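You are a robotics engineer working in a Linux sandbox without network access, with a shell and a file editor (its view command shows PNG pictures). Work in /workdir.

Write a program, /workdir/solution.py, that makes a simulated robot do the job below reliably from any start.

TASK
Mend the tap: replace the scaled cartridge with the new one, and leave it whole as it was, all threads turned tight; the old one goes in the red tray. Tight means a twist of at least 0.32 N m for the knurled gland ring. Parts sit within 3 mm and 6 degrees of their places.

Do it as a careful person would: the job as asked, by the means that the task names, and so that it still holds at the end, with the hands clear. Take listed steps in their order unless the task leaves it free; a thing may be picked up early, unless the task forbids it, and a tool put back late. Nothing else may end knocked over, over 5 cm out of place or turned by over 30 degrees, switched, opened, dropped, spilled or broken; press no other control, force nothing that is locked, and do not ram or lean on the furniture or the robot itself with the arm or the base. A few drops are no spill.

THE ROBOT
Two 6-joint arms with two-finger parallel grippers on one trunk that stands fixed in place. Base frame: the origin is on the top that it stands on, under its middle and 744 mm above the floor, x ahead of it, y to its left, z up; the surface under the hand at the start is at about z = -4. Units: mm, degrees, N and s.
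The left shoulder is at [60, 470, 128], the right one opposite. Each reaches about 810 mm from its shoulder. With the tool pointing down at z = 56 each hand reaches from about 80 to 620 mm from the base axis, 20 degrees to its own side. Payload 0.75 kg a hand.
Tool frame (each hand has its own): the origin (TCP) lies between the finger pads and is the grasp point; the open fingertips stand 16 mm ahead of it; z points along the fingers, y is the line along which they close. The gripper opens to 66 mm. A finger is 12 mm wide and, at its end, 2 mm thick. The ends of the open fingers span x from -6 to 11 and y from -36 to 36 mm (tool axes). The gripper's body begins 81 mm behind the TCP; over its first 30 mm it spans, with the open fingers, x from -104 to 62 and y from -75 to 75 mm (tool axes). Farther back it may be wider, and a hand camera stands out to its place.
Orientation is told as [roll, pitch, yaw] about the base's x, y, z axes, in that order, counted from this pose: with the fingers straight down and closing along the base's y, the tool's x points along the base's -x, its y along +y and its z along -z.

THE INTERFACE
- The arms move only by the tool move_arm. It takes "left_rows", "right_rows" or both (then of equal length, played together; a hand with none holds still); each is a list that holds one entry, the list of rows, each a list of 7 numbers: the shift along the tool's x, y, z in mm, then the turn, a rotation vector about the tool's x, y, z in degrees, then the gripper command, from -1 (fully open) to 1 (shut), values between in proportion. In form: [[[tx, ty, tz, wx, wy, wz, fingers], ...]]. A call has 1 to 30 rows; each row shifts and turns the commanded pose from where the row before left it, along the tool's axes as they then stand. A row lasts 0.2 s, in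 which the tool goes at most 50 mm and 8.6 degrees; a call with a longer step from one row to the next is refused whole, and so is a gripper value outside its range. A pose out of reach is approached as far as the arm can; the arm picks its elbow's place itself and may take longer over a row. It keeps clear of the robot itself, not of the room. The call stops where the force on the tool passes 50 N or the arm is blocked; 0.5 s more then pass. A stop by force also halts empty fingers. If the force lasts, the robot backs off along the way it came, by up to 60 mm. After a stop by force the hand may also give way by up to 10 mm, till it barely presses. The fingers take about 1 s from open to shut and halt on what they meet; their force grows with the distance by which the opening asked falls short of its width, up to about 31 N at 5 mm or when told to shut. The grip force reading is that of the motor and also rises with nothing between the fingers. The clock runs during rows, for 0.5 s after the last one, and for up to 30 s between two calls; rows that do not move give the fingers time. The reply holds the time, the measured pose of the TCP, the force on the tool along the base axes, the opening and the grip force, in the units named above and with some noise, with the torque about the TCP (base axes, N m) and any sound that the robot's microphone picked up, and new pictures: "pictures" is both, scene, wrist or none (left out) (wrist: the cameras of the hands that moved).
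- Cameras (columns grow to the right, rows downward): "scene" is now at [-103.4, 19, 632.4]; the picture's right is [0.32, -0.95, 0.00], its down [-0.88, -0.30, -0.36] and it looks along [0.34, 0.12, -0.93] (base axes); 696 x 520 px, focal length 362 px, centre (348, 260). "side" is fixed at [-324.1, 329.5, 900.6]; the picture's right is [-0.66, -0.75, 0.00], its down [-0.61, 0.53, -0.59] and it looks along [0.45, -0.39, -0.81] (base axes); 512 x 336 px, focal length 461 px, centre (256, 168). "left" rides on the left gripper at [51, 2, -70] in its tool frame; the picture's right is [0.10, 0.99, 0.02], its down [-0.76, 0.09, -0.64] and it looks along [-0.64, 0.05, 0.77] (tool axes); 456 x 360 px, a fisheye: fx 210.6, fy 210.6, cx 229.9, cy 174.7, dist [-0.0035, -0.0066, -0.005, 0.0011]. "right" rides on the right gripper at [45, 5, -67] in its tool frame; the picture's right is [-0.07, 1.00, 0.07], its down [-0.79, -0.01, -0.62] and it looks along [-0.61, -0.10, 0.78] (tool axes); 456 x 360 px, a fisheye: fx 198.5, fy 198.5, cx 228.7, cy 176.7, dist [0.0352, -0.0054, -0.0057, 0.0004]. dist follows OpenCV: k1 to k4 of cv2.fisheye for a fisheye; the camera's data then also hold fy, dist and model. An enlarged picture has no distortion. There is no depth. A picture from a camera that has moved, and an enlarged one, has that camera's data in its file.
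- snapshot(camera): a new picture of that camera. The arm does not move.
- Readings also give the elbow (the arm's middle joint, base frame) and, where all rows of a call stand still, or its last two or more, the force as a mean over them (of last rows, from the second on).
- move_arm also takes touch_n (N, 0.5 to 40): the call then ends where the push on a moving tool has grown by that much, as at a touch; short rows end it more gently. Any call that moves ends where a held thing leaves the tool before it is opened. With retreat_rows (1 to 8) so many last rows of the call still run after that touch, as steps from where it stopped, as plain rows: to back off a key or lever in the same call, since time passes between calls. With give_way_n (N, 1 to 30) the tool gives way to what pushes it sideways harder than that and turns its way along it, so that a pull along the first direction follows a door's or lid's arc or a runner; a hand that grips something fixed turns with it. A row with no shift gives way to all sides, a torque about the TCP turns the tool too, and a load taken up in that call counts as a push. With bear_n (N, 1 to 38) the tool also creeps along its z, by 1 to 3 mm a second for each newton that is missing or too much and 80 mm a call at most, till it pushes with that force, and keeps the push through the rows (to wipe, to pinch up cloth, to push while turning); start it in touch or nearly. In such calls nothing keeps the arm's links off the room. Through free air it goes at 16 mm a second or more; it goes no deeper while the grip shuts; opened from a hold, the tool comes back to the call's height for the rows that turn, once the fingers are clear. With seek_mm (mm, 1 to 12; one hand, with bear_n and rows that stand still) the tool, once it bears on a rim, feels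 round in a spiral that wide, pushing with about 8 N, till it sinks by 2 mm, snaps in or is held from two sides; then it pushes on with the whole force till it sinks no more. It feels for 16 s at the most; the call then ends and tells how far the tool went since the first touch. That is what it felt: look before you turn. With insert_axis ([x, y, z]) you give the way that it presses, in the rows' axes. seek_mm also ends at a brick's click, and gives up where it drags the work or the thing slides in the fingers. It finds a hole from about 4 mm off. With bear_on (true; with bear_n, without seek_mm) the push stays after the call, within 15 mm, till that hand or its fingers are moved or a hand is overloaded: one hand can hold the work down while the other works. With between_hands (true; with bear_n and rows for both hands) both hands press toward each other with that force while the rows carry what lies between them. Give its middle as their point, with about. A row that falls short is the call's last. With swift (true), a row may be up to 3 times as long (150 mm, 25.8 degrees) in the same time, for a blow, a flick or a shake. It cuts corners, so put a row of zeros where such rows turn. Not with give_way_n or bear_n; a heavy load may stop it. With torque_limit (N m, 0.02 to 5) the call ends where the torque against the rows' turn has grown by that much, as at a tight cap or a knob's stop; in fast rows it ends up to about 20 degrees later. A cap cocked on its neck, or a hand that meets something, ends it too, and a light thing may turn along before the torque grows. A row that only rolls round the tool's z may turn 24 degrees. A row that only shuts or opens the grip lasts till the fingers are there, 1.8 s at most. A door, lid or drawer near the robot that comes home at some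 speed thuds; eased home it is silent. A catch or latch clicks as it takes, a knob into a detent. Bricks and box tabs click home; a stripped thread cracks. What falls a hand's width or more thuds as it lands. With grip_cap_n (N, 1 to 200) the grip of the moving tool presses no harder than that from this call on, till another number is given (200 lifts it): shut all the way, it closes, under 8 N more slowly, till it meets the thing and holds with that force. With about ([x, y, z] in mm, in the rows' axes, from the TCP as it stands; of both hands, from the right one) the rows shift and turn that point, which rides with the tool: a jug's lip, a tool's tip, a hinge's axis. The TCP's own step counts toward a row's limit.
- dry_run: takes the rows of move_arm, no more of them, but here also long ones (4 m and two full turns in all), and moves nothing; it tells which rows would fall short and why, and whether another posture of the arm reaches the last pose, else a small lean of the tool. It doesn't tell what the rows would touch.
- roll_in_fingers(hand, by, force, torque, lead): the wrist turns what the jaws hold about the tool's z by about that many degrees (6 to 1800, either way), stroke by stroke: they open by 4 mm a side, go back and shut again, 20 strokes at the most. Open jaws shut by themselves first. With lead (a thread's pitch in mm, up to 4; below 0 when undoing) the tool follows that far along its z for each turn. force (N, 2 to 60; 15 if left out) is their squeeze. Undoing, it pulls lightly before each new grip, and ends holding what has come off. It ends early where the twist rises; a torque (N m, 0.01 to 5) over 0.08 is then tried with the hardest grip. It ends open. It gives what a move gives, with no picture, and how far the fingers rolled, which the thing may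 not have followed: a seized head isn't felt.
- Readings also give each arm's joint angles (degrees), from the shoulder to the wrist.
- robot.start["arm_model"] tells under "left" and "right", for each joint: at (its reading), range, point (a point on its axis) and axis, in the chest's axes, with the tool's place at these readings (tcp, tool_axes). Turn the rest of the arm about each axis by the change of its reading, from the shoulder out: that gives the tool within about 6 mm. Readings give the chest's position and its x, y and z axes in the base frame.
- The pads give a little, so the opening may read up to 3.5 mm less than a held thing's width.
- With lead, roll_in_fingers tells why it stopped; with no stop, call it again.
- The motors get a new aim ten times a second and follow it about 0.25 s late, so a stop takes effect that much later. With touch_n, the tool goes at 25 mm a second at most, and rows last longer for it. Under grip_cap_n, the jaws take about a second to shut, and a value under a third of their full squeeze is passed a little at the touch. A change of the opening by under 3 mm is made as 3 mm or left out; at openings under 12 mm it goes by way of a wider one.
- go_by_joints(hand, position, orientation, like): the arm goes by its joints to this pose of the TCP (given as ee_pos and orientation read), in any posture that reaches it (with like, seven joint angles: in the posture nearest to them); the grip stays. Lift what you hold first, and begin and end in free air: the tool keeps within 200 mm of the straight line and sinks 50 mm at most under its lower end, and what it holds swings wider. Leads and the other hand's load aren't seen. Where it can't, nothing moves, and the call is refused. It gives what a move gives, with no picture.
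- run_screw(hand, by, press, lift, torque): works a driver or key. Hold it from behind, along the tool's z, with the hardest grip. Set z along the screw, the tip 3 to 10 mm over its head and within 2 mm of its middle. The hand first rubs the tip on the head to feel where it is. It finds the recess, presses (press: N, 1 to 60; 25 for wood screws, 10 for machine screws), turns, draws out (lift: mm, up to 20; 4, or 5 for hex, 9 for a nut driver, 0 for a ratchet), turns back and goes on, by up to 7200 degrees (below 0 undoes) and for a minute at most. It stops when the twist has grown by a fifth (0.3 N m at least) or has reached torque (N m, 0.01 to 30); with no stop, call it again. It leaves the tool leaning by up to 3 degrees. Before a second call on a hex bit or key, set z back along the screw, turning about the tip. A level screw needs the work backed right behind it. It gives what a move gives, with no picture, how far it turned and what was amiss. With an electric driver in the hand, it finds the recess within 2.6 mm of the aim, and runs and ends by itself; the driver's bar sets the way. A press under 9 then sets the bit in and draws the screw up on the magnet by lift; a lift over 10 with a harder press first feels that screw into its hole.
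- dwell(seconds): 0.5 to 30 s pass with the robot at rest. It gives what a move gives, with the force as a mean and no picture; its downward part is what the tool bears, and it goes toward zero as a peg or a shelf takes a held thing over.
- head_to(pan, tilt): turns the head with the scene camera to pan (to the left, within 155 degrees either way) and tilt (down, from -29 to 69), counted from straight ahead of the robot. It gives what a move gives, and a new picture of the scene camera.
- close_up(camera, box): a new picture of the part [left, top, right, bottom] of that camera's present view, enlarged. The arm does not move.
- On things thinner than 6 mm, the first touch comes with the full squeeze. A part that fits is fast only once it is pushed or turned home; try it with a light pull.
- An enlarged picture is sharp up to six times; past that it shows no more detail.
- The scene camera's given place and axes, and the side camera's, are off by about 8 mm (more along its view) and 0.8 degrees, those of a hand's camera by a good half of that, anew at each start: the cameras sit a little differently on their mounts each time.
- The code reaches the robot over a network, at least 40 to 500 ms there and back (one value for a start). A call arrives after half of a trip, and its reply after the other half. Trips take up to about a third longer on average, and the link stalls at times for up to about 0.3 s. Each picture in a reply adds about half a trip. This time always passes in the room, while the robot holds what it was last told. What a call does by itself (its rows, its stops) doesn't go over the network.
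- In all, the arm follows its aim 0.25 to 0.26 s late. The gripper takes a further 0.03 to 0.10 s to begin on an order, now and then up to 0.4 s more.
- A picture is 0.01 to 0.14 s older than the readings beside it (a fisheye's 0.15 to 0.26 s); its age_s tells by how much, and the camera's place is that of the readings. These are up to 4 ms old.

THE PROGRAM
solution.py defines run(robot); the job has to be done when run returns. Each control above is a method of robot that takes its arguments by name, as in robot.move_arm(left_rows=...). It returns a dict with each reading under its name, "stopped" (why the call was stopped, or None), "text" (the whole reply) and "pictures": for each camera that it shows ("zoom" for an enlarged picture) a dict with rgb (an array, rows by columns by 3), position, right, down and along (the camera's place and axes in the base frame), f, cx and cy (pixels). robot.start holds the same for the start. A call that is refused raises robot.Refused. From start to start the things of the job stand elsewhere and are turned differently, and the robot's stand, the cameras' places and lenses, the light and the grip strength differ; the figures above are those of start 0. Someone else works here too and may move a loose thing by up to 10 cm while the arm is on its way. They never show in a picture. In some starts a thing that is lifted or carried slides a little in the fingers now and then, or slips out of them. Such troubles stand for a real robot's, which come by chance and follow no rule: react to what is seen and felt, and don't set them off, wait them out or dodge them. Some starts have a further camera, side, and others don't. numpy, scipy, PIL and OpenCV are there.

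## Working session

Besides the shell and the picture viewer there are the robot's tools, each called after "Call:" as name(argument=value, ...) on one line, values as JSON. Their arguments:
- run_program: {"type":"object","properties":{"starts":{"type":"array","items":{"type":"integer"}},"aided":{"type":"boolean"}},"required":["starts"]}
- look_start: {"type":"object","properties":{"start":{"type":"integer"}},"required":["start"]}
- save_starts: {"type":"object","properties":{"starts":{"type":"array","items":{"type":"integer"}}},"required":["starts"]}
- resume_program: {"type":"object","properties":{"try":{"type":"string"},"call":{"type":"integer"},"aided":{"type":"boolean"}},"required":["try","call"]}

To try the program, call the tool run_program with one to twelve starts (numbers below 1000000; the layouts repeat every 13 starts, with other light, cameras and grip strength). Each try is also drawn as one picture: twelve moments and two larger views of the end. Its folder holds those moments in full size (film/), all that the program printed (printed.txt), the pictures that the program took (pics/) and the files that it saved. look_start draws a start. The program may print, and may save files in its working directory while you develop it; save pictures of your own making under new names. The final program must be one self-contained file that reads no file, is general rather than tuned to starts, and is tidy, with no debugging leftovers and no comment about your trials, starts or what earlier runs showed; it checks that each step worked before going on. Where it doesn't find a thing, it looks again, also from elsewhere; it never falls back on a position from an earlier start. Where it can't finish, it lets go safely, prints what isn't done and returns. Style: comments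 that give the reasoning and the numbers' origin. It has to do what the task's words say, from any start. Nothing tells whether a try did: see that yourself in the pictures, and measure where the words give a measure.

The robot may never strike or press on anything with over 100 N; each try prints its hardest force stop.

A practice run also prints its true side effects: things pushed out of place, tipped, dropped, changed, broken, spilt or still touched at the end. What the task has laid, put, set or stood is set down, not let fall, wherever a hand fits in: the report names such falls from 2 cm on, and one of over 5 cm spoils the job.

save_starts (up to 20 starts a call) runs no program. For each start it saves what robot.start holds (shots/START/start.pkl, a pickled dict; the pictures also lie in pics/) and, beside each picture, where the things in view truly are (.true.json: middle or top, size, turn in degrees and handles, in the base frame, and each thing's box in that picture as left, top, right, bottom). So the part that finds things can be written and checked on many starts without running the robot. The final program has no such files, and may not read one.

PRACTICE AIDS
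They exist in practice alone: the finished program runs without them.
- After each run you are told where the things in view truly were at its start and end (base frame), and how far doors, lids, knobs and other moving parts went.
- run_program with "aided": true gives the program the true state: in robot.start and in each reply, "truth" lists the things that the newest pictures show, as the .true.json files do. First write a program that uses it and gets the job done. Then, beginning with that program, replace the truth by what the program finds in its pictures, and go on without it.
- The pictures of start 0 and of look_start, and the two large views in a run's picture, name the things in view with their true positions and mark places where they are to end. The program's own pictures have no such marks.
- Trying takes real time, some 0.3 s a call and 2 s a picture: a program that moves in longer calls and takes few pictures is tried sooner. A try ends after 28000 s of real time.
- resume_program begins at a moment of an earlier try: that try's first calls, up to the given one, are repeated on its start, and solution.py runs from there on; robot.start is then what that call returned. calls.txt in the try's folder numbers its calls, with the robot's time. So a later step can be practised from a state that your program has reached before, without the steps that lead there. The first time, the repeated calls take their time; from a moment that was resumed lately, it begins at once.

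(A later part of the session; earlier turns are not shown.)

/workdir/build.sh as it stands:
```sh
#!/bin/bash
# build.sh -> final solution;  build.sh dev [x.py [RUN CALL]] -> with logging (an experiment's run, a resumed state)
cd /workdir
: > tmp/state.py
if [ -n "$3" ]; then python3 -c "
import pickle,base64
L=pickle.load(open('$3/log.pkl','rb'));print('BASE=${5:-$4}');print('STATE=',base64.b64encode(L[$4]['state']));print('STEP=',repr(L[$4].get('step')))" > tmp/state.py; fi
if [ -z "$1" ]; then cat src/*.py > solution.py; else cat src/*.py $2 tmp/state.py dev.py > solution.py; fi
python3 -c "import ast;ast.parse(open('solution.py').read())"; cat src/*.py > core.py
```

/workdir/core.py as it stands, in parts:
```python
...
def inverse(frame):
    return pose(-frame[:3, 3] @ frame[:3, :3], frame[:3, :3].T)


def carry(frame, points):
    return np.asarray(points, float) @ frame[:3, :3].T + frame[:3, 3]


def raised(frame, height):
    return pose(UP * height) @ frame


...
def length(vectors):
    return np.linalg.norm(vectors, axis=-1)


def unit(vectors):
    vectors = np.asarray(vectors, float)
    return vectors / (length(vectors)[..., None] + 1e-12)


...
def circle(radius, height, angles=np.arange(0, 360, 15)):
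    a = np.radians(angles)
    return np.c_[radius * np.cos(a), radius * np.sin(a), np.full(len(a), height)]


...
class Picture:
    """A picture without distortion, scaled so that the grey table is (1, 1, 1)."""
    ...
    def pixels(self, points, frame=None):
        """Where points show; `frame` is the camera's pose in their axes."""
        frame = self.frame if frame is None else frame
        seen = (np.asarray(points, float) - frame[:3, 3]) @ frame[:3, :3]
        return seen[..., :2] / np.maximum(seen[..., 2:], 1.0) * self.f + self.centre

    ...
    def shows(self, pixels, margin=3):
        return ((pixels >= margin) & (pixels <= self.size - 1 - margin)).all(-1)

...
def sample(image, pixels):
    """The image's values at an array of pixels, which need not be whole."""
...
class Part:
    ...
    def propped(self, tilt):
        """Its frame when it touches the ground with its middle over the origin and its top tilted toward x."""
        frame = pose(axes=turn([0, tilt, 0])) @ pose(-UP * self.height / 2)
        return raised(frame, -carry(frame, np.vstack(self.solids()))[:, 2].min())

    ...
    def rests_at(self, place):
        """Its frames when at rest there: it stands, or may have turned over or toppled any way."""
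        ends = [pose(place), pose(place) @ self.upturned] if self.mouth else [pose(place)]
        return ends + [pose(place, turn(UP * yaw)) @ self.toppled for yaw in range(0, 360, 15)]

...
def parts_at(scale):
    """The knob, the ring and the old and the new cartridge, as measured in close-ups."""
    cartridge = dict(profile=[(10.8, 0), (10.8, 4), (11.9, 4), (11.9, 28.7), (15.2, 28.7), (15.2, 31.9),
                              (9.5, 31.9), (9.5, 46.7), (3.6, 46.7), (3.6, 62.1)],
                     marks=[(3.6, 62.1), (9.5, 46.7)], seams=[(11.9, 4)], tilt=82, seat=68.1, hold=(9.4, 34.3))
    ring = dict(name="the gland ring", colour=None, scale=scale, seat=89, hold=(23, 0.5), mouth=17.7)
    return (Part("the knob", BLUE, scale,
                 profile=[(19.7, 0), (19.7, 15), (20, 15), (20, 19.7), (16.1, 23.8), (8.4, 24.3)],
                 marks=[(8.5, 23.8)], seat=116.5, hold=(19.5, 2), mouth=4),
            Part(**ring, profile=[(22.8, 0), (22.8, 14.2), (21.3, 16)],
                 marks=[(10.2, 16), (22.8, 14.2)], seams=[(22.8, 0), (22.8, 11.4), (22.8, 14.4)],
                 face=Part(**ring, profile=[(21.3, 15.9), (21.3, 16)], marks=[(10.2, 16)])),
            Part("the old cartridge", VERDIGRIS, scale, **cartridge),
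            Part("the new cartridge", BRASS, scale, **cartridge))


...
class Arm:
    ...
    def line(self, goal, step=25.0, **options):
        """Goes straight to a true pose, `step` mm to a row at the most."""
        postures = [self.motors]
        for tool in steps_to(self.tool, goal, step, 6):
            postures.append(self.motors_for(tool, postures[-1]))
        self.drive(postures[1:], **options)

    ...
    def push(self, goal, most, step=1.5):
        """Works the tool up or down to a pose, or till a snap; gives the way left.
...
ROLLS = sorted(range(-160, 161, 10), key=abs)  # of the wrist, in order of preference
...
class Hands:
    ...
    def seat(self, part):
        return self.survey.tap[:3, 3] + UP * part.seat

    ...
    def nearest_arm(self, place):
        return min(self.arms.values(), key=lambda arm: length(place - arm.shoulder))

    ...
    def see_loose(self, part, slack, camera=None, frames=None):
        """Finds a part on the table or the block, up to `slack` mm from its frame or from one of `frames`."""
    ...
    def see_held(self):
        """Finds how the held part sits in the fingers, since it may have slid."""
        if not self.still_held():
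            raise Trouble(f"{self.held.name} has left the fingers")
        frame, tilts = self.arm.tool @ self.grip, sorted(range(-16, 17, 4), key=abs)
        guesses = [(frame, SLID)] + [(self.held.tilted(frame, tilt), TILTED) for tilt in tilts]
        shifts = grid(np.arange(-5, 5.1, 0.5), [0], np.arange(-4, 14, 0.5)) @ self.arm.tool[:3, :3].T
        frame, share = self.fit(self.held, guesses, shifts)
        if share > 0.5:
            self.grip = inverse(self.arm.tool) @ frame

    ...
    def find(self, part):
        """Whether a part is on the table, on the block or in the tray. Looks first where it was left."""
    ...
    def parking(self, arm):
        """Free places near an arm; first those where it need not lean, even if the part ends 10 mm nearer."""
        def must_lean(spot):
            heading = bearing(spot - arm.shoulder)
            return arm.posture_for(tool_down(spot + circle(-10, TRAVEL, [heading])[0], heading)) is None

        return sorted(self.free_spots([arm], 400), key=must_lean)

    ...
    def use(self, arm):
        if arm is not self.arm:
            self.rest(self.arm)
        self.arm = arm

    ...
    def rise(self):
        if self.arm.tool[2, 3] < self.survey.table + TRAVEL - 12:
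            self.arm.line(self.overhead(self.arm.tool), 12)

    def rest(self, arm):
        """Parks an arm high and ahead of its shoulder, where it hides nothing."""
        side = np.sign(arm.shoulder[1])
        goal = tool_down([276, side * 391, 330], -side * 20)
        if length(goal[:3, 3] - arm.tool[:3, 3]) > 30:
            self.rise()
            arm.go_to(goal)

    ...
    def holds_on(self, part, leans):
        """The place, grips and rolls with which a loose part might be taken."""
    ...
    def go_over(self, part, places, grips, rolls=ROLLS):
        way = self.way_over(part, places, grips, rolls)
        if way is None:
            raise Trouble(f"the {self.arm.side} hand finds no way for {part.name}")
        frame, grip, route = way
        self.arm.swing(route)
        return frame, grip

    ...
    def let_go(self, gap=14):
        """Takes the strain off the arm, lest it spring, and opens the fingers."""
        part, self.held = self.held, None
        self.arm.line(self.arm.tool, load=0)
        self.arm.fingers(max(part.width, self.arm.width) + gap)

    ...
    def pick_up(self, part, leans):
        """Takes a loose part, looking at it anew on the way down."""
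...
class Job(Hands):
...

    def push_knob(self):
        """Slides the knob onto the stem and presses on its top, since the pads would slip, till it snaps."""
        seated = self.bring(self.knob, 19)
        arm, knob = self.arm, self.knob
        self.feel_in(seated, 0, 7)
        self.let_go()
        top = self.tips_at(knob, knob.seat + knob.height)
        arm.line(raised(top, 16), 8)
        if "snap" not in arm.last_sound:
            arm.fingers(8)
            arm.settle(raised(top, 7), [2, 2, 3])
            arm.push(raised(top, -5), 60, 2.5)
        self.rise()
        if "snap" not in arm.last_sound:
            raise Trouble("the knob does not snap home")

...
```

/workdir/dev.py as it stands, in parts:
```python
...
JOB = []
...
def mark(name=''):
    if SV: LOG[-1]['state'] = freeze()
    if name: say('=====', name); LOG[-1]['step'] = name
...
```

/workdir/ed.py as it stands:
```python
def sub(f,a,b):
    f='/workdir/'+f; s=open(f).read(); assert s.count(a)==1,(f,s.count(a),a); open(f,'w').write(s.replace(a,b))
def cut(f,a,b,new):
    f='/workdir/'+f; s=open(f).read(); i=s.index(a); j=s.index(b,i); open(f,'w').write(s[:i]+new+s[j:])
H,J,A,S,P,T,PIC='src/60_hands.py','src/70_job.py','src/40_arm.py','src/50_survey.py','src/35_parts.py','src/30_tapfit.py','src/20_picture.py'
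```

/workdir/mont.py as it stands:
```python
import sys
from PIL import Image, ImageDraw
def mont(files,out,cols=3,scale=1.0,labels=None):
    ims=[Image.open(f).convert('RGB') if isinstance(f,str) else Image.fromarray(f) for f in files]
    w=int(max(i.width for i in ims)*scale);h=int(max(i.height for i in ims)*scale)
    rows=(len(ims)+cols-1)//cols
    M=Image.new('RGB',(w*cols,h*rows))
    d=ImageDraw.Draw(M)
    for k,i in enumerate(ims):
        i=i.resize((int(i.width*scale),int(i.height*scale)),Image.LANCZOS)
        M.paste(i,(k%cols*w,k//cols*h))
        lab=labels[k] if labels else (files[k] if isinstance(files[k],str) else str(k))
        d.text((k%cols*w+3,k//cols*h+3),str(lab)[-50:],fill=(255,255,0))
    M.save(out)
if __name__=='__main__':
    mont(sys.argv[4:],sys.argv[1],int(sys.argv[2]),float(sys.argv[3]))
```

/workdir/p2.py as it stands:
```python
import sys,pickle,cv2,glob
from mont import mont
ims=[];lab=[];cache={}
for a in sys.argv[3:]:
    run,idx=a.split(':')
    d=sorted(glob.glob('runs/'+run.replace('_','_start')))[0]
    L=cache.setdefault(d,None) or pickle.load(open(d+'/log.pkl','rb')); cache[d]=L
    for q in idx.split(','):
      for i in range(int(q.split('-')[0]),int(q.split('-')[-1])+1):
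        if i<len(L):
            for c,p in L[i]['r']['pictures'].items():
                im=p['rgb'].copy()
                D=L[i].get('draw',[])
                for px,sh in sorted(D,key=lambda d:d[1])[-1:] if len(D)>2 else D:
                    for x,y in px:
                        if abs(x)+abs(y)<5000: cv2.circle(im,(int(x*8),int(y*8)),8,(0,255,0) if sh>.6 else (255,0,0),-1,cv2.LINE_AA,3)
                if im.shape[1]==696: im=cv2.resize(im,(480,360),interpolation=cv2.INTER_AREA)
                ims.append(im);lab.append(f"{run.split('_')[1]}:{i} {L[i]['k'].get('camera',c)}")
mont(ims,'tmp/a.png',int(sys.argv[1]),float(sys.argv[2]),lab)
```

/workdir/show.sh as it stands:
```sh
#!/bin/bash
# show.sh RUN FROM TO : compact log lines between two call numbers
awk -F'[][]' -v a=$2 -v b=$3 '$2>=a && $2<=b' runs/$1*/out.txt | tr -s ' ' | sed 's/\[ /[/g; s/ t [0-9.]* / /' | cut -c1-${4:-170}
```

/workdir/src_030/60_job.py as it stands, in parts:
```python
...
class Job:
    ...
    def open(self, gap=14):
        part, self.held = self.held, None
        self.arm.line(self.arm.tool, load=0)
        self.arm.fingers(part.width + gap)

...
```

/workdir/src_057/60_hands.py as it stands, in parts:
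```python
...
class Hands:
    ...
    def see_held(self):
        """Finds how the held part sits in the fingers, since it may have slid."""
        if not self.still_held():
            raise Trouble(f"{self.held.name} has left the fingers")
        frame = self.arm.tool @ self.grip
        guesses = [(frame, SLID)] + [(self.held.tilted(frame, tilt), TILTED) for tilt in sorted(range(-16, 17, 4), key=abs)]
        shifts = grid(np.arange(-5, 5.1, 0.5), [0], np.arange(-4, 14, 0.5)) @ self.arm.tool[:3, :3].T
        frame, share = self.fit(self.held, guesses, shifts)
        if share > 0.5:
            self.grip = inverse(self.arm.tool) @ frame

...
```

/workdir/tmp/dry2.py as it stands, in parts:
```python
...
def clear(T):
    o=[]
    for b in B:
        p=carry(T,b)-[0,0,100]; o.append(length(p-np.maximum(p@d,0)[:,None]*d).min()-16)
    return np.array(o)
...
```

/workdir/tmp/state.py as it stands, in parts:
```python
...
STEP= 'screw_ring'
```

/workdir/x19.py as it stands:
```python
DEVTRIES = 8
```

```bash
cd /workdir && ./show.sh 082 356 470 190 | grep -v "^\[[0-9]*\] l " | head -130; python3 p2.py 5 0.62 082_521177:356-462
```

```text
[356] r [275. -393. 335.1] [0.9 -1.1 19.6] F [7.2 3.9 8.1] Tz -0.01 w 61.8 0.0
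[358] r [275.1 -393.2 335.1] [1. -1.1 19.5] F [0.6 -0.1 4.2] Tz -0.01 w 61.8 0.0
[358] knob [76. -238. 0.73] ring [10. -146. 0.53]
[358] ===== screw_ring
[360] mouth facing 0.96 sharp 0.1 False
[360] mouth facing -0.96 sharp 0.11 True
[360] SEE loose ring share 0.02 moved [15.87 17.66 0.01] [0.05 -0. ] centre [25.9 -128.3 8.8] tilt 0.0 ([4.0, -90.0, 4.0], 180)
[361] mouth facing 0.97 sharp 0.82 True
[361] mouth facing -0.98 sharp 0.89 False
[361] SEE loose ring share 0.52 moved [-1.08 1.7 0.02] [0.09 -0.09] centre [6.7 -92.9 7.4] tilt 179.9 ([4.0, -90.0, 4.0], 180)
[364] r [-9.5 -125.2 214. ] [-9.7 22.4 -179. ] F [-1.9 1.1 6.9] Tz -0.22 w 61.8 0.0
[365] r [0. -93.9 177.1] [0.8 31.4 -151.5] F [-2. 2.7 6.1] Tz -0.3 w 61.8 0.0
[366] mouth facing 1.0 sharp 0.98 True
[366] mouth facing -1.0 sharp 0.98 False
[366] SEE loose ring share 0.56 moved [-2.63 0.74 1.43] [0.01 0.01] centre [9.3 -92.1 6. ] tilt 180.0 ([4.0, -90.0, 4.0], 180)
[367] r [0.2 -93.9 177.2] [0.8 31.5 -151.4] F [2.1 -1.3 -1.1] Tz 0.24 w 65.8 0.0
[373] r [5.4 -94.6 179.5] [0.4 31.8 -141.9] F [-6.8 11.6 2.3] Tz -0.13 w 65.8 0.0
[374] r [5. -94.6 90.9] [0.5 31.4 -142.2] F [-1.2 3.9 5.6] Tz -0.26 w 65.8 0.2
[375] mouth facing -1.0 sharp 0.99 False
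[375] SEE loose ring share 0.56 moved [0. -0.59 2.18] [-0.02 -0. ] centre [8.9 -91.7 5.2] tilt 180.0 ([4.0, -90.0, 4.0], 180)
[376] r [5.8 -93.9 47.4] [0.5 31.9 -142.6] F [-0.4 4.2 6.2] Tz -0.27 w 65.8 0.0
[377] mouth facing -1.0 sharp 0.97 False
[377] SEE loose ring share 0.58 moved [-0.27 -0.44 1.59] [-0.07 0.1 ] centre [8.5 -91.5 5.8] tilt 179.9 ([4.0, -90.0, 4.0], 180)
[378] r [4.6 -95.6 21.5] [0.1 32.1 -142.5] F [-0.8 2.4 5.7] Tz -0.28 w 65.8 0.1
[379] r [2.7 -94.3 17. ] [-0.4 31.8 -142.3] F [-0.7 0.7 4.6] Tz -0.03 w 65.8 0.0
[380] mouth facing -1.0 sharp 0.83 False
[380] SEE loose ring share 0.55 moved [0.07 -0.1 1.47] [-0.02 0.09] centre [8.5 -91.4 5.9] tilt 179.9 ([4.0, -90.0, 4.0], 180)
[381] r [2.9 -94. 17.1] [-0.5 31.9 -142.4] F [-2.8 3.6 5.2] Tz -0.26 w 46.6 30.7
[382] r [1.7 -93.9 22.7] [-0. 31.5 -142.2] F [0.8 -1.4 -11.1] Tz 0.27 w 46.6 30.8
[383] mouth facing -1.0 sharp 0.94 False
[383] mouth facing -1.0 sharp 0.96 False
[383] SEE held ring share 0.48 moved [0.28 -0.2 1.11] [0. 0.] centre [6.5 -89.9 11.8] tilt 179.5 ([3.0, -89.0, 10.0], 180)
[384] r [2.2 -94.6 181. ] [-0.1 31.4 -142. ] F [-0.2 1.2 -11.8] Tz 0.2 w 46.6 30.4
[386] r [193.5 -285.6 335.9] [-0. -1.3 53.8] F [1.6 3.6 -4.1] Tz 0.08 w 46.2 30.3
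[387] r [274.5 -391.6 335.7] [0.1 -1.3 19.8] F [6.6 4.5 4.7] Tz -0.03 w 46.2 29.6
[390] r [-35.6 -203.6 246.8] [-21.7 -14.8 61.7] F [-1.2 0.6 6.6] Tz -0.15 w 46.2 30.2
[391] r [0.9 -148.1 182. ] [-0.3 -49.7 9.4] F [-2.1 2.2 5.4] Tz -0.15 w 46.2 29.3
[393] r [2.8 -146.9 50.3] [-0. -50.1 8.4] F [-3. 2.3 4.6] Tz -0.27 w 46.2 29.6
[394] mouth facing -1.0 sharp 0.92 False
[394] mouth facing -1.0 sharp 0.92 False
[394] SEE held ring share 0.62 moved [-1.05 0.1 0.3 ] [0.16 12.64] centre [11.4 -145.5 42.3] tilt 110.5 ([8.0, -145.0, 40.0], 99)
[395] r [-0.7 -146.1 33. ] [0.7 -62.2 8.6] F [9.2 -9.7 4. ] Tz 0.1 w 46.2 29.9
[396] r [-0.4 -148.1 31. ] [-0. -62.4 9. ] F [4.7 -4.2 2.9] Tz 0.3 w 46.2 29.6
[397] r [-0. -148.3 28.8] [-0.3 -62.7 9.1] F [5.6 -7.7 3.5] Tz -0.17 w 46.2 29.8
[398] r [0.2 -147.9 28.6] [-0.2 -62.8 9. ] F [5.1 -10. 9.1] Tz -0.12 w 46.2 29.6
[399] r [0.2 -147.9 28.5] [-0.2 -62.8 9. ] F [2.2 -3. 13.2] Tz -0.11 w 46.2 29.7
[400] r [0.2 -147.9 28.6] [-0.3 -62.8 9.1] F [3.6 -3.3 1.1] Tz 0.0 w 46.2 29.6
[401] r [0.2 -147.9 28.6] [-0.2 -62.8 9.1] F [-1.4 1.5 -0.4] Tz -0.07 w 61.1 0.1
[402] r [-0.2 -147.9 181.6] [-1. -62.8 9.8] F [0.7 -1.4 -10.3] Tz 0.28 w 61.1 0.1
[404] r [14.5 -246.3 331.7] [-0. -0.3 102. ] F [-1.7 2.6 -2.2] Tz -0.02 w 61.1 0.0
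[405] r [275.5 -391.8 333.6] [0.2 -0.5 20.5] F [-0.3 1. -9.5] Tz 0.04 w 61.1 0.1
[407] mouth facing 0.96 sharp 0.22 False
[407] mouth facing -0.96 sharp 0.28 True
[407] SEE loose ring share 0.61 moved [-0.89 2.87 0.98] [6.25 0.08] centre [10.4 -143.9 23.5] tilt 90.1 ([8.0, -141.0, 19.0], 90)
[410] r [12.2 -144.8 185. ] [0.1 0.6 -171.4] F [-0.1 0.9 7.8] Tz -0.06 w 61.1 0.0
[411] mouth facing 0.99 sharp 0.22 False
[411] mouth facing -0.98 sharp 0.37 True
[411] SEE loose ring share 0.77 moved [-0.39 0.26 1.65] [6.18 0.08] centre [12.1 -144. 23. ] tilt 90.1 ([8.0, -141.0, 19.0], 90)
[412] r [12.6 -144.8 184.8] [0.1 0.7 -171.2] F [0.9 2.2 1.9] Tz -0.01 w 65.9 0.0
[414] r [13.8 -143.8 184.9] [-0.1 0.1 -171. ] F [-1.7 -3.4 1.4] Tz -0.01 w 65.9 0.1
[415] r [13.9 -143.4 108. ] [0.1 0.1 -171.4] F [0.9 3.3 6.9] Tz -0.02 w 65.9 0.1
[416] SEE loose ring share 0.77 moved [0.61 0.28 -0.11] [0.03 0.08] centre [11.9 -143.8 22. ] tilt 90.1 ([8.0, -141.0, 19.0], 90)
[417] r [12.8 -144.7 60.2] [0.1 0.1 -171.4] F [0. 1.8 7.4] Tz -0.08 w 65.9 0.0
[418] SEE loose ring share 0.77 moved [1.44 0.13 -0.37] [0.03 -0.05] centre [11.6 -143.7 21.2] tilt 90.0 ([8.0, -141.0, 19.0], 90)
[419] r [12.8 -144.7 59.8] [0.3 0.1 -171.3] F [0.9 0.7 5.9] Tz 0.01 w 55.0 0.0
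[420] r [12.5 -142.9 33.7] [0.2 0.1 -171.4] F [0.9 3. 7.4] Tz -0.02 w 55.0 0.1
[421] r [11.2 -143.7 28.5] [0.2 -0.3 -170.8] F [-2. 3.7 6.8] Tz 0.04 w 55.0 0.0
[422] mouth facing 0.57 sharp 0.07 False
[422] SEE loose ring share 0.74 moved [1.35 0.34 -0.23] [-0.16 -0.18] centre [11.3 -143.4 21.3] tilt 89.8 ([8.0, -141.0, 19.0], 90)
[423] r [11.2 -143.9 28.1] [0.3 -0.3 -170.8] F [-1.6 7.7 12.9] Tz -0.06 w 46.6 31.1
[424] r [11.9 -144.5 37.1] [0.8 -0.4 -170.7] F [-0.3 -1.3 -12. ] Tz 0.0 w 46.6 30.9
[425] mouth facing 0.57 sharp 0.15 False
[425] mouth facing 0.57 sharp 0.15 False
[425] SEE held ring share 0.71 moved [1.09 0.26 0.06] [0. -0.] centre [12.1 -144.3 30.5] tilt 90.4 ([9.0, -142.0, 29.0], 90)
[426] r [12.8 -144.9 182.3] [0.9 -0.4 -170.6] F [-0.9 0.9 -11.3] Tz 0.01 w 46.6 31.4
[428] r [273.9 -391.4 333.4] [-0.2 -0.7 19.9] F [2.1 2.2 -3.6] Tz 0.04 w 46.6 31.0
[429] r [274. -392.3 333.4] [-0.2 -0.7 19.7] F [2.1 2.5 -2.7] Tz 0.01 w 46.6 31.0
[432] r [2.7 -148.7 185.1] [-1.2 29. -173.7] F [-1.9 1.8 6.6] Tz -0.26 w 46.6 30.4
[433] r [3.9 -146.4 181.7] [-0.1 29.7 -171.2] F [-2. 1.7 5.5] Tz -0.26 w 46.6 31.0
[435] r [7.6 -146.2 48.2] [-0.1 30.1 -171.6] F [-2.3 2.3 5.2] Tz -0.24 w 46.6 31.0
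[436] mouth facing 0.57 sharp 0.11 False
[436] mouth facing 0.58 sharp 0.11 False
[436] SEE held ring share 0.74 moved [0.07 -0.04 -0.06] [0. -0.01] centre [11. -145.5 42.5] tilt 59.9 ([7.0, -144.0, 40.0], 60)
[437] r [7.2 -146.3 34.1] [0.2 29.9 -171.1] F [-1.3 2.5 5. ] Tz -0.24 w 46.2 29.6
[438] r [7.2 -146.3 33.9] [0.1 30. -171.2] F [-1.2 2.6 4.9] Tz -0.15 w 46.2 29.6
[439] r [6.1 -148.5 30.2] [0.3 29.4 -171.6] F [0.7 -0.3 4.1] Tz 0.03 w 46.2 29.8
[440] r [7.3 -145.7 29.5] [-0.3 30.1 -171.6] F [1.3 -1.6 4. ] Tz -0.24 w 46.2 29.7
[441] r [5.5 -147.7 28. ] [-0.3 29.6 -171.8] F [-1.9 3. 4.2] Tz -0.14 w 46.2 29.9
[442] r [6.2 -145.8 27.5] [-0.4 30. -171.4] F [3.4 -9.7 4.6] Tz 0.01 w 46.2 29.7
[443] r [6.2 -145.8 27.5] [-0.4 30. -171.4] F [-0.1 -1.8 10.8] Tz 0.09 w 46.2 29.8
[444] r [6.4 -145.8 27.5] [-0.4 29.8 -171.5] F [0.1 0.2 16.9] Tz 0.0 w 46.2 29.7
[445] r [6.4 -145.8 27.5] [-0.4 29.7 -171.6] F [2.6 -8.4 1.6] Tz 0.07 w 46.2 29.7
[446] r [6.4 -145.8 27.5] [-0.4 29.7 -171.6] F [-0.8 1.3 -0.2] Tz -0.11 w 61.1 0.1
[447] r [6.8 -145.5 182.6] [-0.1 29.8 -171.5] F [1.2 0.8 -9.6] Tz 0.18 w 61.1 0.1
[449] r [270.4 -381.9 333.4] [0.2 -0.6 21.9] F [-1.1 2. -9.2] Tz -0.04 w 61.1 0.0
[450] r [273.3 -389.1 333.6] [0.2 -0.5 20.1] F [2.2 2.4 -6.3] Tz 0.02 w 61.1 0.1
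[452] mouth facing 0.97 sharp 0.17 False
[452] mouth facing -0.97 sharp 0.18 True
[452] SEE loose ring share 0.14 moved [-15.84 8.98 -0.13] [-0. -0.02] centre [-5.8 -137. 7.3] tilt 0.0 ([-22.0, -137.0, 4.0], 0)
[453] mouth facing 0.97 sharp 0.06 False
[453] mouth facing -0.97 sharp 0.28 True
[453] SEE loose ring share 0.45 moved [-0.43 1.11 0.05] [0.43 0.56] centre [-19. -139.8 7.4] tilt 0.7 ([-22.0, -137.0, 4.0], 0)
[454] mouth facing 0.97 sharp 0.05 False
[454] SEE loose ring share 1.0 moved [-0.35 1.14 2.85] [-0.52 -0.27] centre [-19.1 -139.7 10.2] tilt 0.6 ([-22.0, -137.0, 4.0], 0)
[456] r [273.1 -388.7 333.7] [0.3 -0.5 20.1] F [-1.4 1.6 0.2] Tz -0.06 w 65.9 0.0
[458] r [-19.8 -140. 184.2] [-0.2 0.2 133.5] F [-0.6 2. 7.1] Tz -0.03 w 65.9 0.2
[459] r [-17. -139.7 94.2] [0.2 0.3 133.1] F [0.3 2.4 6.8] Tz 0.0 w 65.9 0.1
[460] mouth facing 0.96 sharp 0.1 False
[460] SEE loose ring share 0.71 moved [-1.2 -0.72 -1.05] [0.41 0.06] centre [-17.7 -140. 6.3] tilt 0.4 ([-22.0, -137.0, 4.0], 0)
[461] r [-16.9 -139.9 48.7] [-0. -0. 133.2] F [0.9 3.7 7.4] Tz -0.09 w 65.9 0.1
[462] mouth facing 0.93 sharp 0.14 False
[462] SEE loose ring share 0.83 moved [0.35 0.02 -0.79] [0.57 0.14] centre [-17.9 -139.7 6.6] tilt 0.6 ([-22.0, -137.0, 4.0], 0)
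[463] r [-18.1 -139.7 22.2] [-0. -0.1 133.5] F [0.3 3.2 6.8] Tz -0.01 w 65.9 0.1
[464] r [-18.2 -139.4 16.1] [-0. -0. 133.5] F [-1. 3.3 6.7] Tz -0.04 w 65.9 0.1
[465] mouth facing 0.89 sharp 0.19 False
[465] SEE loose ring share 0.94 moved [0.4 -0.18 -0.94] [0.15 -0.19] centre [-18. -139.3 6.5] tilt 0.2 ([-22.0, -137.0, 4.0], 0)
[466] r [-18. -139.8 15.3] [0.1 0.1 133.5] F [0.3 0.2 5.4] Tz 0.02 w 45.9 30.7
[467] r [-18.1 -140.5 23. ] [0.4 0.7 133.6] F [-0.1 -2.5 -11.7] Tz -0.04 w 45.9 31.1
[468] mouth facing 0.88 sharp 0.27 False
[468] mouth facing 0.88 sharp 0.27 False
[468] SEE held ring share 0.87 moved [-0.12 0.02 -0.79] [0.12 -0.32] centre [-18.2 -140.4 14.2] tilt 0.6 ([-22.0, -138.0, 12.0], 1)
[469] r [-17.9 -138.9 182.7] [0.5 1. 133.5] F [0.9 0. -10.2] Tz -0.01 w 45.9 30.4
```

View /workdir/tmp/a.png

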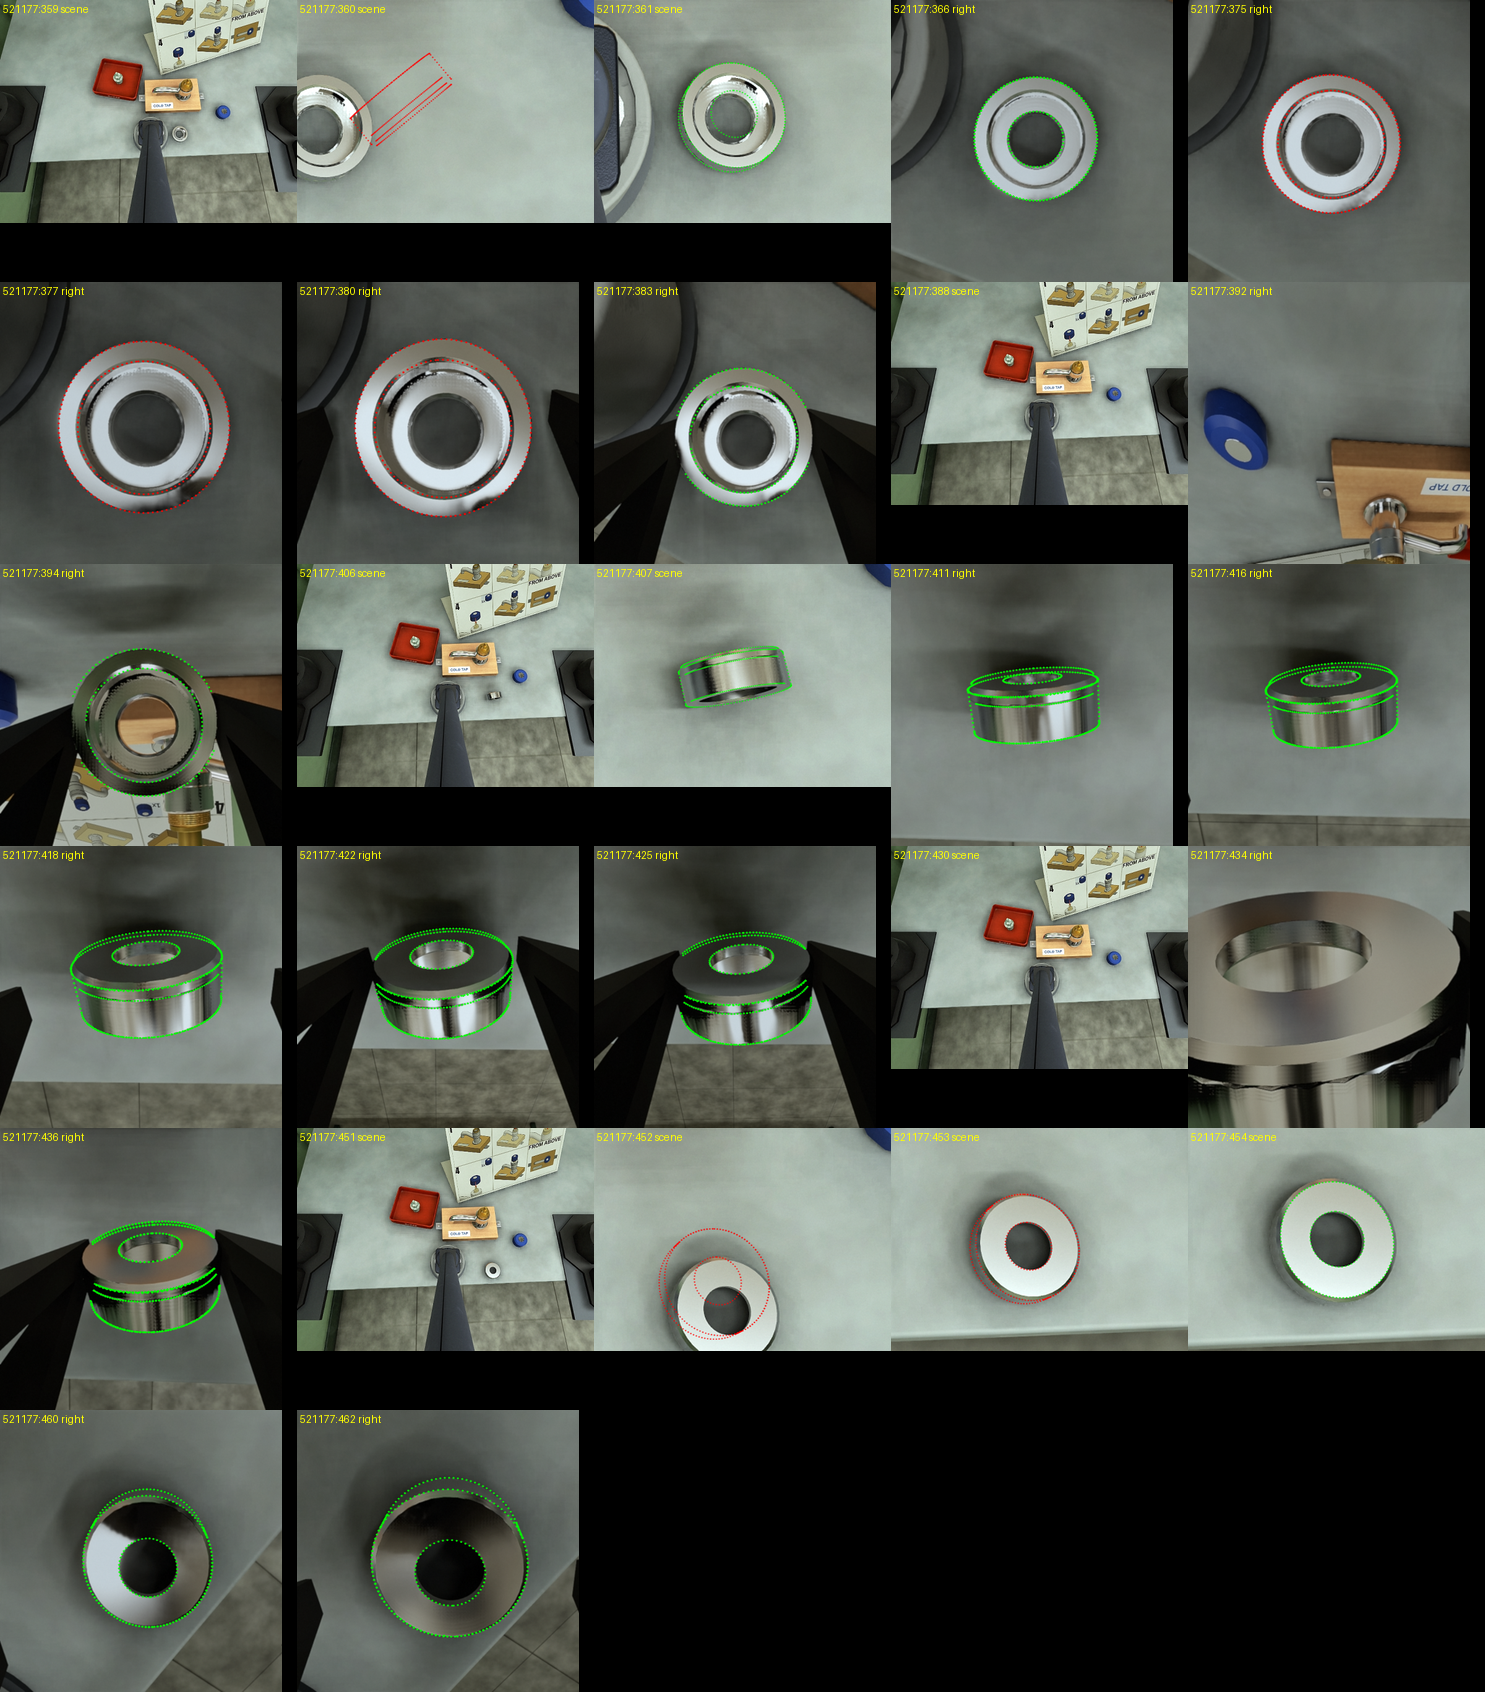

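```bash
cd /workdir && cat > rad.py <<'E'
import glob,pickle,sys,numpy as np
from core import *
from mont import mont
np.set_printoptions(precision=2,suppress=True,linewidth=200)
L=pickle.load(open(glob.glob(f'runs/{sys.argv[1]}_*')[0]+'/log.pkl','rb'))
ims=[]
for i in map(int,sys.argv[2:]):
    e=L[i];name,f0,f1=e['see'][:3];s=e['scale']
    pic=Picture(e['r']['pictures']['zoom'],e['frame'])
    f=f1.copy()
    ray=unit(f1[:3,3]-pic.frame[:3,3]); f[:3,3]+=ray*(f0[2,3]-f1[2,3])/ray[2]
    rs=np.arange(0,26,.1)
    pts=np.array([circle(r*s,0,np.arange(0,360,1)) for r in rs])
    v=sample(pic.rgb,pic.pixels(carry(f,pts)))
    g=length(np.gradient(v,axis=0)).mean(1)
    pk=[(round(rs[k],1),round(float(g[k]),2)) for k in range(1,len(rs)-1) if g[k]>g[k-1] and g[k]>g[k+1] and g[k]>.02]
    print(i,s,[(float(a),b) for a,b in pk])
    ims.append(np.clip(v*110,0,255).astype(np.uint8))
mont(ims,'tmp/a.png',3,1.2,sys.argv[2:])
E
python3 rad.py 082 361 366 375 377 380
```

```text
361 1.0290854728650292 [(9.2, 0.06), (10.1, 0.04), (10.6, 0.05), (11.6, 0.03), (12.3, 0.03), (12.9, 0.05), (13.7, 0.02), (13.9, 0.02), (14.3, 0.03), (14.9, 0.04), (16.4, 0.06), (17.0, 0.13), (17.6, 0.14), (22.2, 0.09)]
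366 1.0290854728650292 [(10.4, 0.17), (16.2, 0.09), (16.6, 0.11), (17.1, 0.17), (18.2, 0.22), (22.6, 0.26)]
375 1.0290854728650292 [(8.7, 0.02), (9.9, 0.22), (10.5, 0.17), (15.4, 0.1), (16.0, 0.15), (17.1, 0.24), (18.0, 0.31), (22.4, 0.33)]
377 1.0290854728650292 [(8.3, 0.03), (9.7, 0.29), (10.5, 0.14), (14.0, 0.08), (14.7, 0.14), (15.5, 0.19), (16.0, 0.12), (16.4, 0.06), (17.1, 0.31), (18.0, 0.39), (19.4, 0.02), (20.6, 0.02), (22.4, 0.36)]
380 1.0290854728650292 [(7.5, 0.03), (8.2, 0.04), (9.0, 0.21), (9.7, 0.16), (10.5, 0.12), (12.8, 0.07), (13.7, 0.11), (14.9, 0.2), (15.4, 0.19), (17.0, 0.25), (18.0, 0.47), (20.7, 0.03), (21.5, 0.02), (22.4, 0.41)]
```

View /workdir/tmp/a.png

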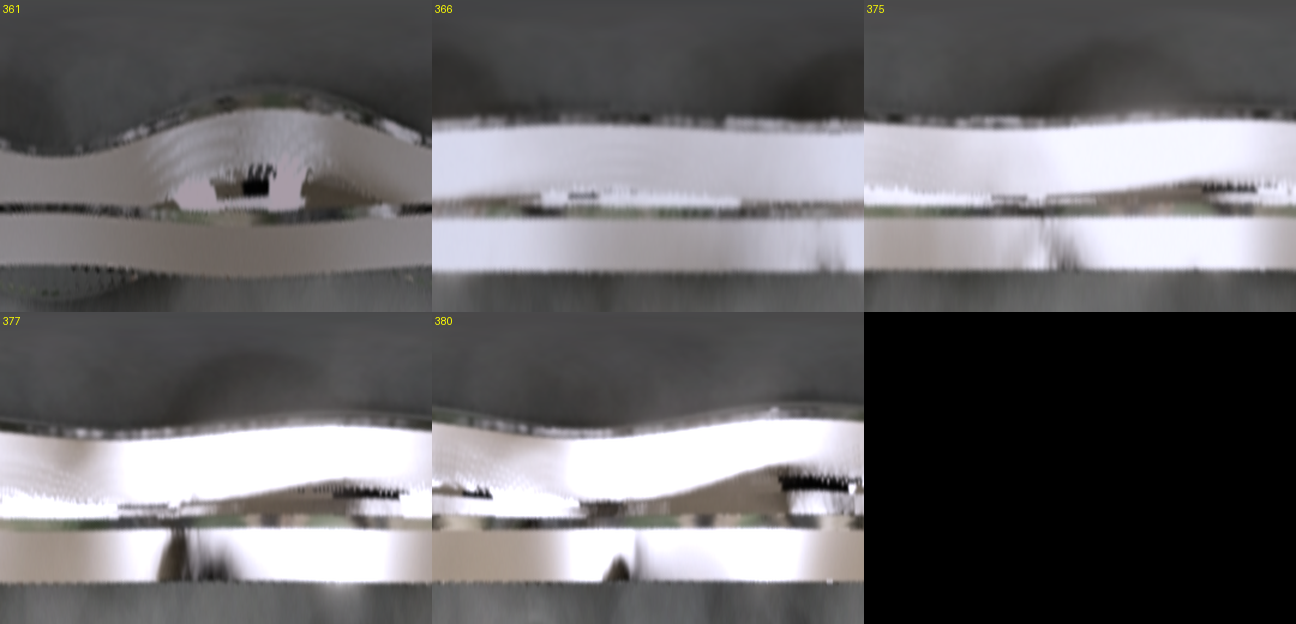

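```bash
cd /workdir && python3 - <<'E'
from ed import *
sub(P,'mouth=17.7','mouth=18.3')
sub(H,'''        frame, tilts = self.arm.tool @ self.grip, sorted(range(-16, 17, 4), key=abs)
''','''        frame = self.arm.tool @ self.grip
        # One that was upside down is seen along its axis, so that no tilt shows.
        tilts = sorted(range(-16, 17, 4), key=abs) if self.held.stands or self.held.lies else ()
''')
E
cat > x21.py <<'E'

DEVTRIES = 8
def put(s, attitude, rolls):
    arm, part = s.arm, s.held
    ground, grip = s.go_over(part, s.parking(arm), [s.grip @ inverse(attitude)], rolls)
    goal = ground @ attitude @ inverse(s.grip)
    arm.line(raised(goal, 20), 15); arm.line(raised(goal, 5), 5)
    arm.push(raised(goal, -9), 5)
    part.frame = ground @ attitude
    s.let_go(); s.rise()
    return ground
def overturn(s, part):
    s.use(s.nearest_arm(s.seat(part)))
    s.find(part); s.pick_up(part, [32])
    behind = -np.sign(s.arm.shoulder[1]) * np.array([90, 70, 110])
    part.frame = put(s, part.propped(-82), behind) @ part.propped(-90)
    s.find(part); mark('on edge')
    s.go_over(part, *s.holds_on(part, [0]))
    s.see_loose(part, 12, frames=part.rests_at(part.ground[:3, 3]))
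    s.pick_up(part, [-20, 0])
    slant = np.degrees(np.arctan2(s.grip[2, 0], -s.grip[2, 2]))
    part.frame = put(s, part.propped(slant + 30), ROLLS) @ part.upturned
    s.rest(s.arm)
def patch(s, robot):
    JOB.append(s)
    overturn(s, s.knob if STEP == 'push_knob' else s.ring)
    JOB.clear()
E
sed -i 's/^DEVTRIES = 8/DEVTRIES = 1/' x21.py; ./build.sh dev x21.py runs/081_start521177 416
```

```text
(no output)
```

Call:
resume_program(try="081_start521177", call=416, aided=true)

```text
start 521177: the program ran to its end; ended at 753 s after 61 calls; force stops 0; side effects: none; picture: runs/083_start521177/film.png
truly, at the start (base frame, mm): new cartridge middle [145.0, -345.0, 28.0], turned -105.0 degrees; knurled gland ring middle [130.0, -104.0, 96.0], turned -88.0 degrees; blue tap knob middle [130.0, -104.0, 129.0], turned -88.0 degrees; scaled cartridge middle [130.0, -104.0, 99.0], turned -88.0 degrees; red tray top [188.0, 110.0, -1.0], turned -100.0 degrees; leaflet middle [363.0, -194.0, 123.0], turned -70.0 degrees
truly, at the end (base frame, mm): new cartridge middle [131.0, -104.0, 99.0], turned -82.0 degrees; knurled gland ring middle [130.0, -104.0, 96.0], turned 23.0 degrees; blue tap knob middle [76.0, -242.0, 16.0], turned 101.0 degrees; scaled cartridge middle [185.0, 109.0, 32.0], turned 87.0 degrees; red tray top [188.0, 110.0, -1.0], turned -100.0 degrees; leaflet middle [363.0, -194.0, 123.0], turned -70.0 degrees; red tray middle [188.0, 110.0, 10.0], turned -100.0 degrees
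<run_path>.Trouble: the knob is not where it was ['[467] ===== on edge']
```

```bash
cd /workdir && ./show.sh 083 416 480 170 | grep "SEE\|mouth\|^\[45" ; python3 p2.py 4 0.8 083_521177:440-480
```

```text
[421] mouth facing 0.91 sharp 0.05 False
[421] SEE loose knob share 0.86 moved [-1.16 -1.55 0.49] [-0.09 -0.15] centre [74.8 -239.5 13.7] tilt 0.2 ([73.0, -237.0, 9.0], 0)
[426] mouth facing 1.0 sharp 0.08 False
[426] SEE loose knob share 1.0 moved [-0.96 -1.5 -1.7 ] [0.09 0.04] centre [76.6 -239.4 11.5] tilt 0.1 ([73.0, -237.0, 9.0], 0)
[428] mouth facing 1.0 sharp 0.18 False
[428] SEE loose knob share 1.0 moved [0.29 0.29 -1.78] [0.03 0.16] centre [76.2 -239.3 11.5] tilt 0.2 ([73.0, -237.0, 9.0], 0)
[435] mouth facing 1.0 sharp 0.07 False
[435] SEE loose knob share 0.97 moved [0.31 -0. -1.9 ] [0.01 0.11] centre [76. -239.1 11.3] tilt 0.1 ([73.0, -237.0, 9.0], 0)
[438] mouth facing 1.0 sharp 0.07 False
[438] SEE held knob share 1.0 moved [0.21 -0.1 -1.84] [0. 0.] centre [76.1 -237.4 28.2] tilt 1.1 ([72.0, -235.0, 26.0], 1)
[450] r [73.1 -239.7 26.6] [1.4 -50.9 -4.2] F [4.9 -12. 16.6] Tz 0.04 w 40.2 30.7
[451] r [73.1 -239.6 26.6] [1.8 -50.8 -4.9] F [8.9 -8.8 22.4] Tz 0.26 w 40.2 30.9
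[452] r [75.9 -239.9 26.4] [4.1 -51.2 -6.9] F [-5.6 11.2 -4.6] Tz -0.2 w 40.2 31.2
[453] r [75.9 -239.9 26.4] [4.1 -51.2 -6.9] F [2.8 -3.4 0.9] Tz 0.17 w 55.0 0.1
[454] r [77.5 -247.3 188.3] [6. -49.5 -7.6] F [1.1 1.1 -10.1] Tz 0.18 w 55.0 0.1
[456] r [308.7 -436.9 254.2] [-18.6 -7.2 -39.5] F [1.3 0.8 -9.4] Tz 0.05 w 55.0 0.1
[457] r [293.7 -376.9 340.2] [3.6 -0.1 22.3] F [0.2 1.7 -9.5] Tz -0.08 w 55.0 0.0
[459] mouth facing 0.9 sharp 0.15 False
[459] mouth facing -0.89 sharp 0.21 True
[459] SEE loose knob share 0.16 moved [-4.6 7.19 -0.13] [-0.02 0.11] centre [67.4 -228.8 52.6] tilt 0.1 ([76.0, -242.0, 16.0], 84)
[460] mouth facing 0.9 sharp 0.07 False
[460] mouth facing -0.89 sharp 0.15 True
[460] SEE loose knob share 0.15 moved [1.31 -0.48 0.42] [0.16 -0.18] centre [81.5 -246.3 12. ] tilt 0.2 ([76.0, -242.0, 16.0], 84)
[461] mouth facing 0.84 sharp 0.55 False
[461] mouth facing -0.83 sharp 0.55 True
[461] SEE loose knob share 0.15 moved [10.43 0.26 -0.22] [0. 0.] centre [303.2 -102.5 11.4] tilt 0.0 ([76.0, -242.0, 16.0], 84)
[466] mouth facing 0.99 sharp 0.18 False
[466] mouth facing -0.99 sharp 0.19 True
[466] SEE loose knob share 0.24 moved [6.81 -2.2 -0.08] [0.04 -0.02] centre [78.8 -238.2 52.7] tilt 0.0 ([76.0, -242.0, 16.0], 84)
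[467] mouth facing 0.99 sharp 0.13 False
[467] mouth facing -0.99 sharp 0.14 True
[467] SEE loose knob share 0.57 moved [-0.33 -0.58 0.18] [1.74 0.48] centre [79.9 -245.6 19.9] tilt 90.5 ([76.0, -242.0, 16.0], 84)
[470] mouth facing 0.99 sharp 0.09 False
[470] mouth facing -0.98 sharp 0.09 True
[470] SEE loose knob share 0.58 moved [2.74 0.78 1.5 ] [3.05 -0.76] centre [78.4 -245.8 17.1] tilt 89.2 ([76.0, -242.0, 16.0], 84)
[475] SEE loose knob share 0.66 moved [3.94 -0.48 1.8 ] [0.34 -0.88] centre [76.6 -245.1 15.9] tilt 89.1 ([76.0, -242.0, 16.0], 84)
[477] mouth facing -0.5 sharp 0.26 True
[477] SEE loose knob share 0.0 moved [0. 0. 0.] [0. 0.] centre [76.6 -245.1 19.7] tilt 90.0 ([76.0, -242.0, 16.0], 84)
```

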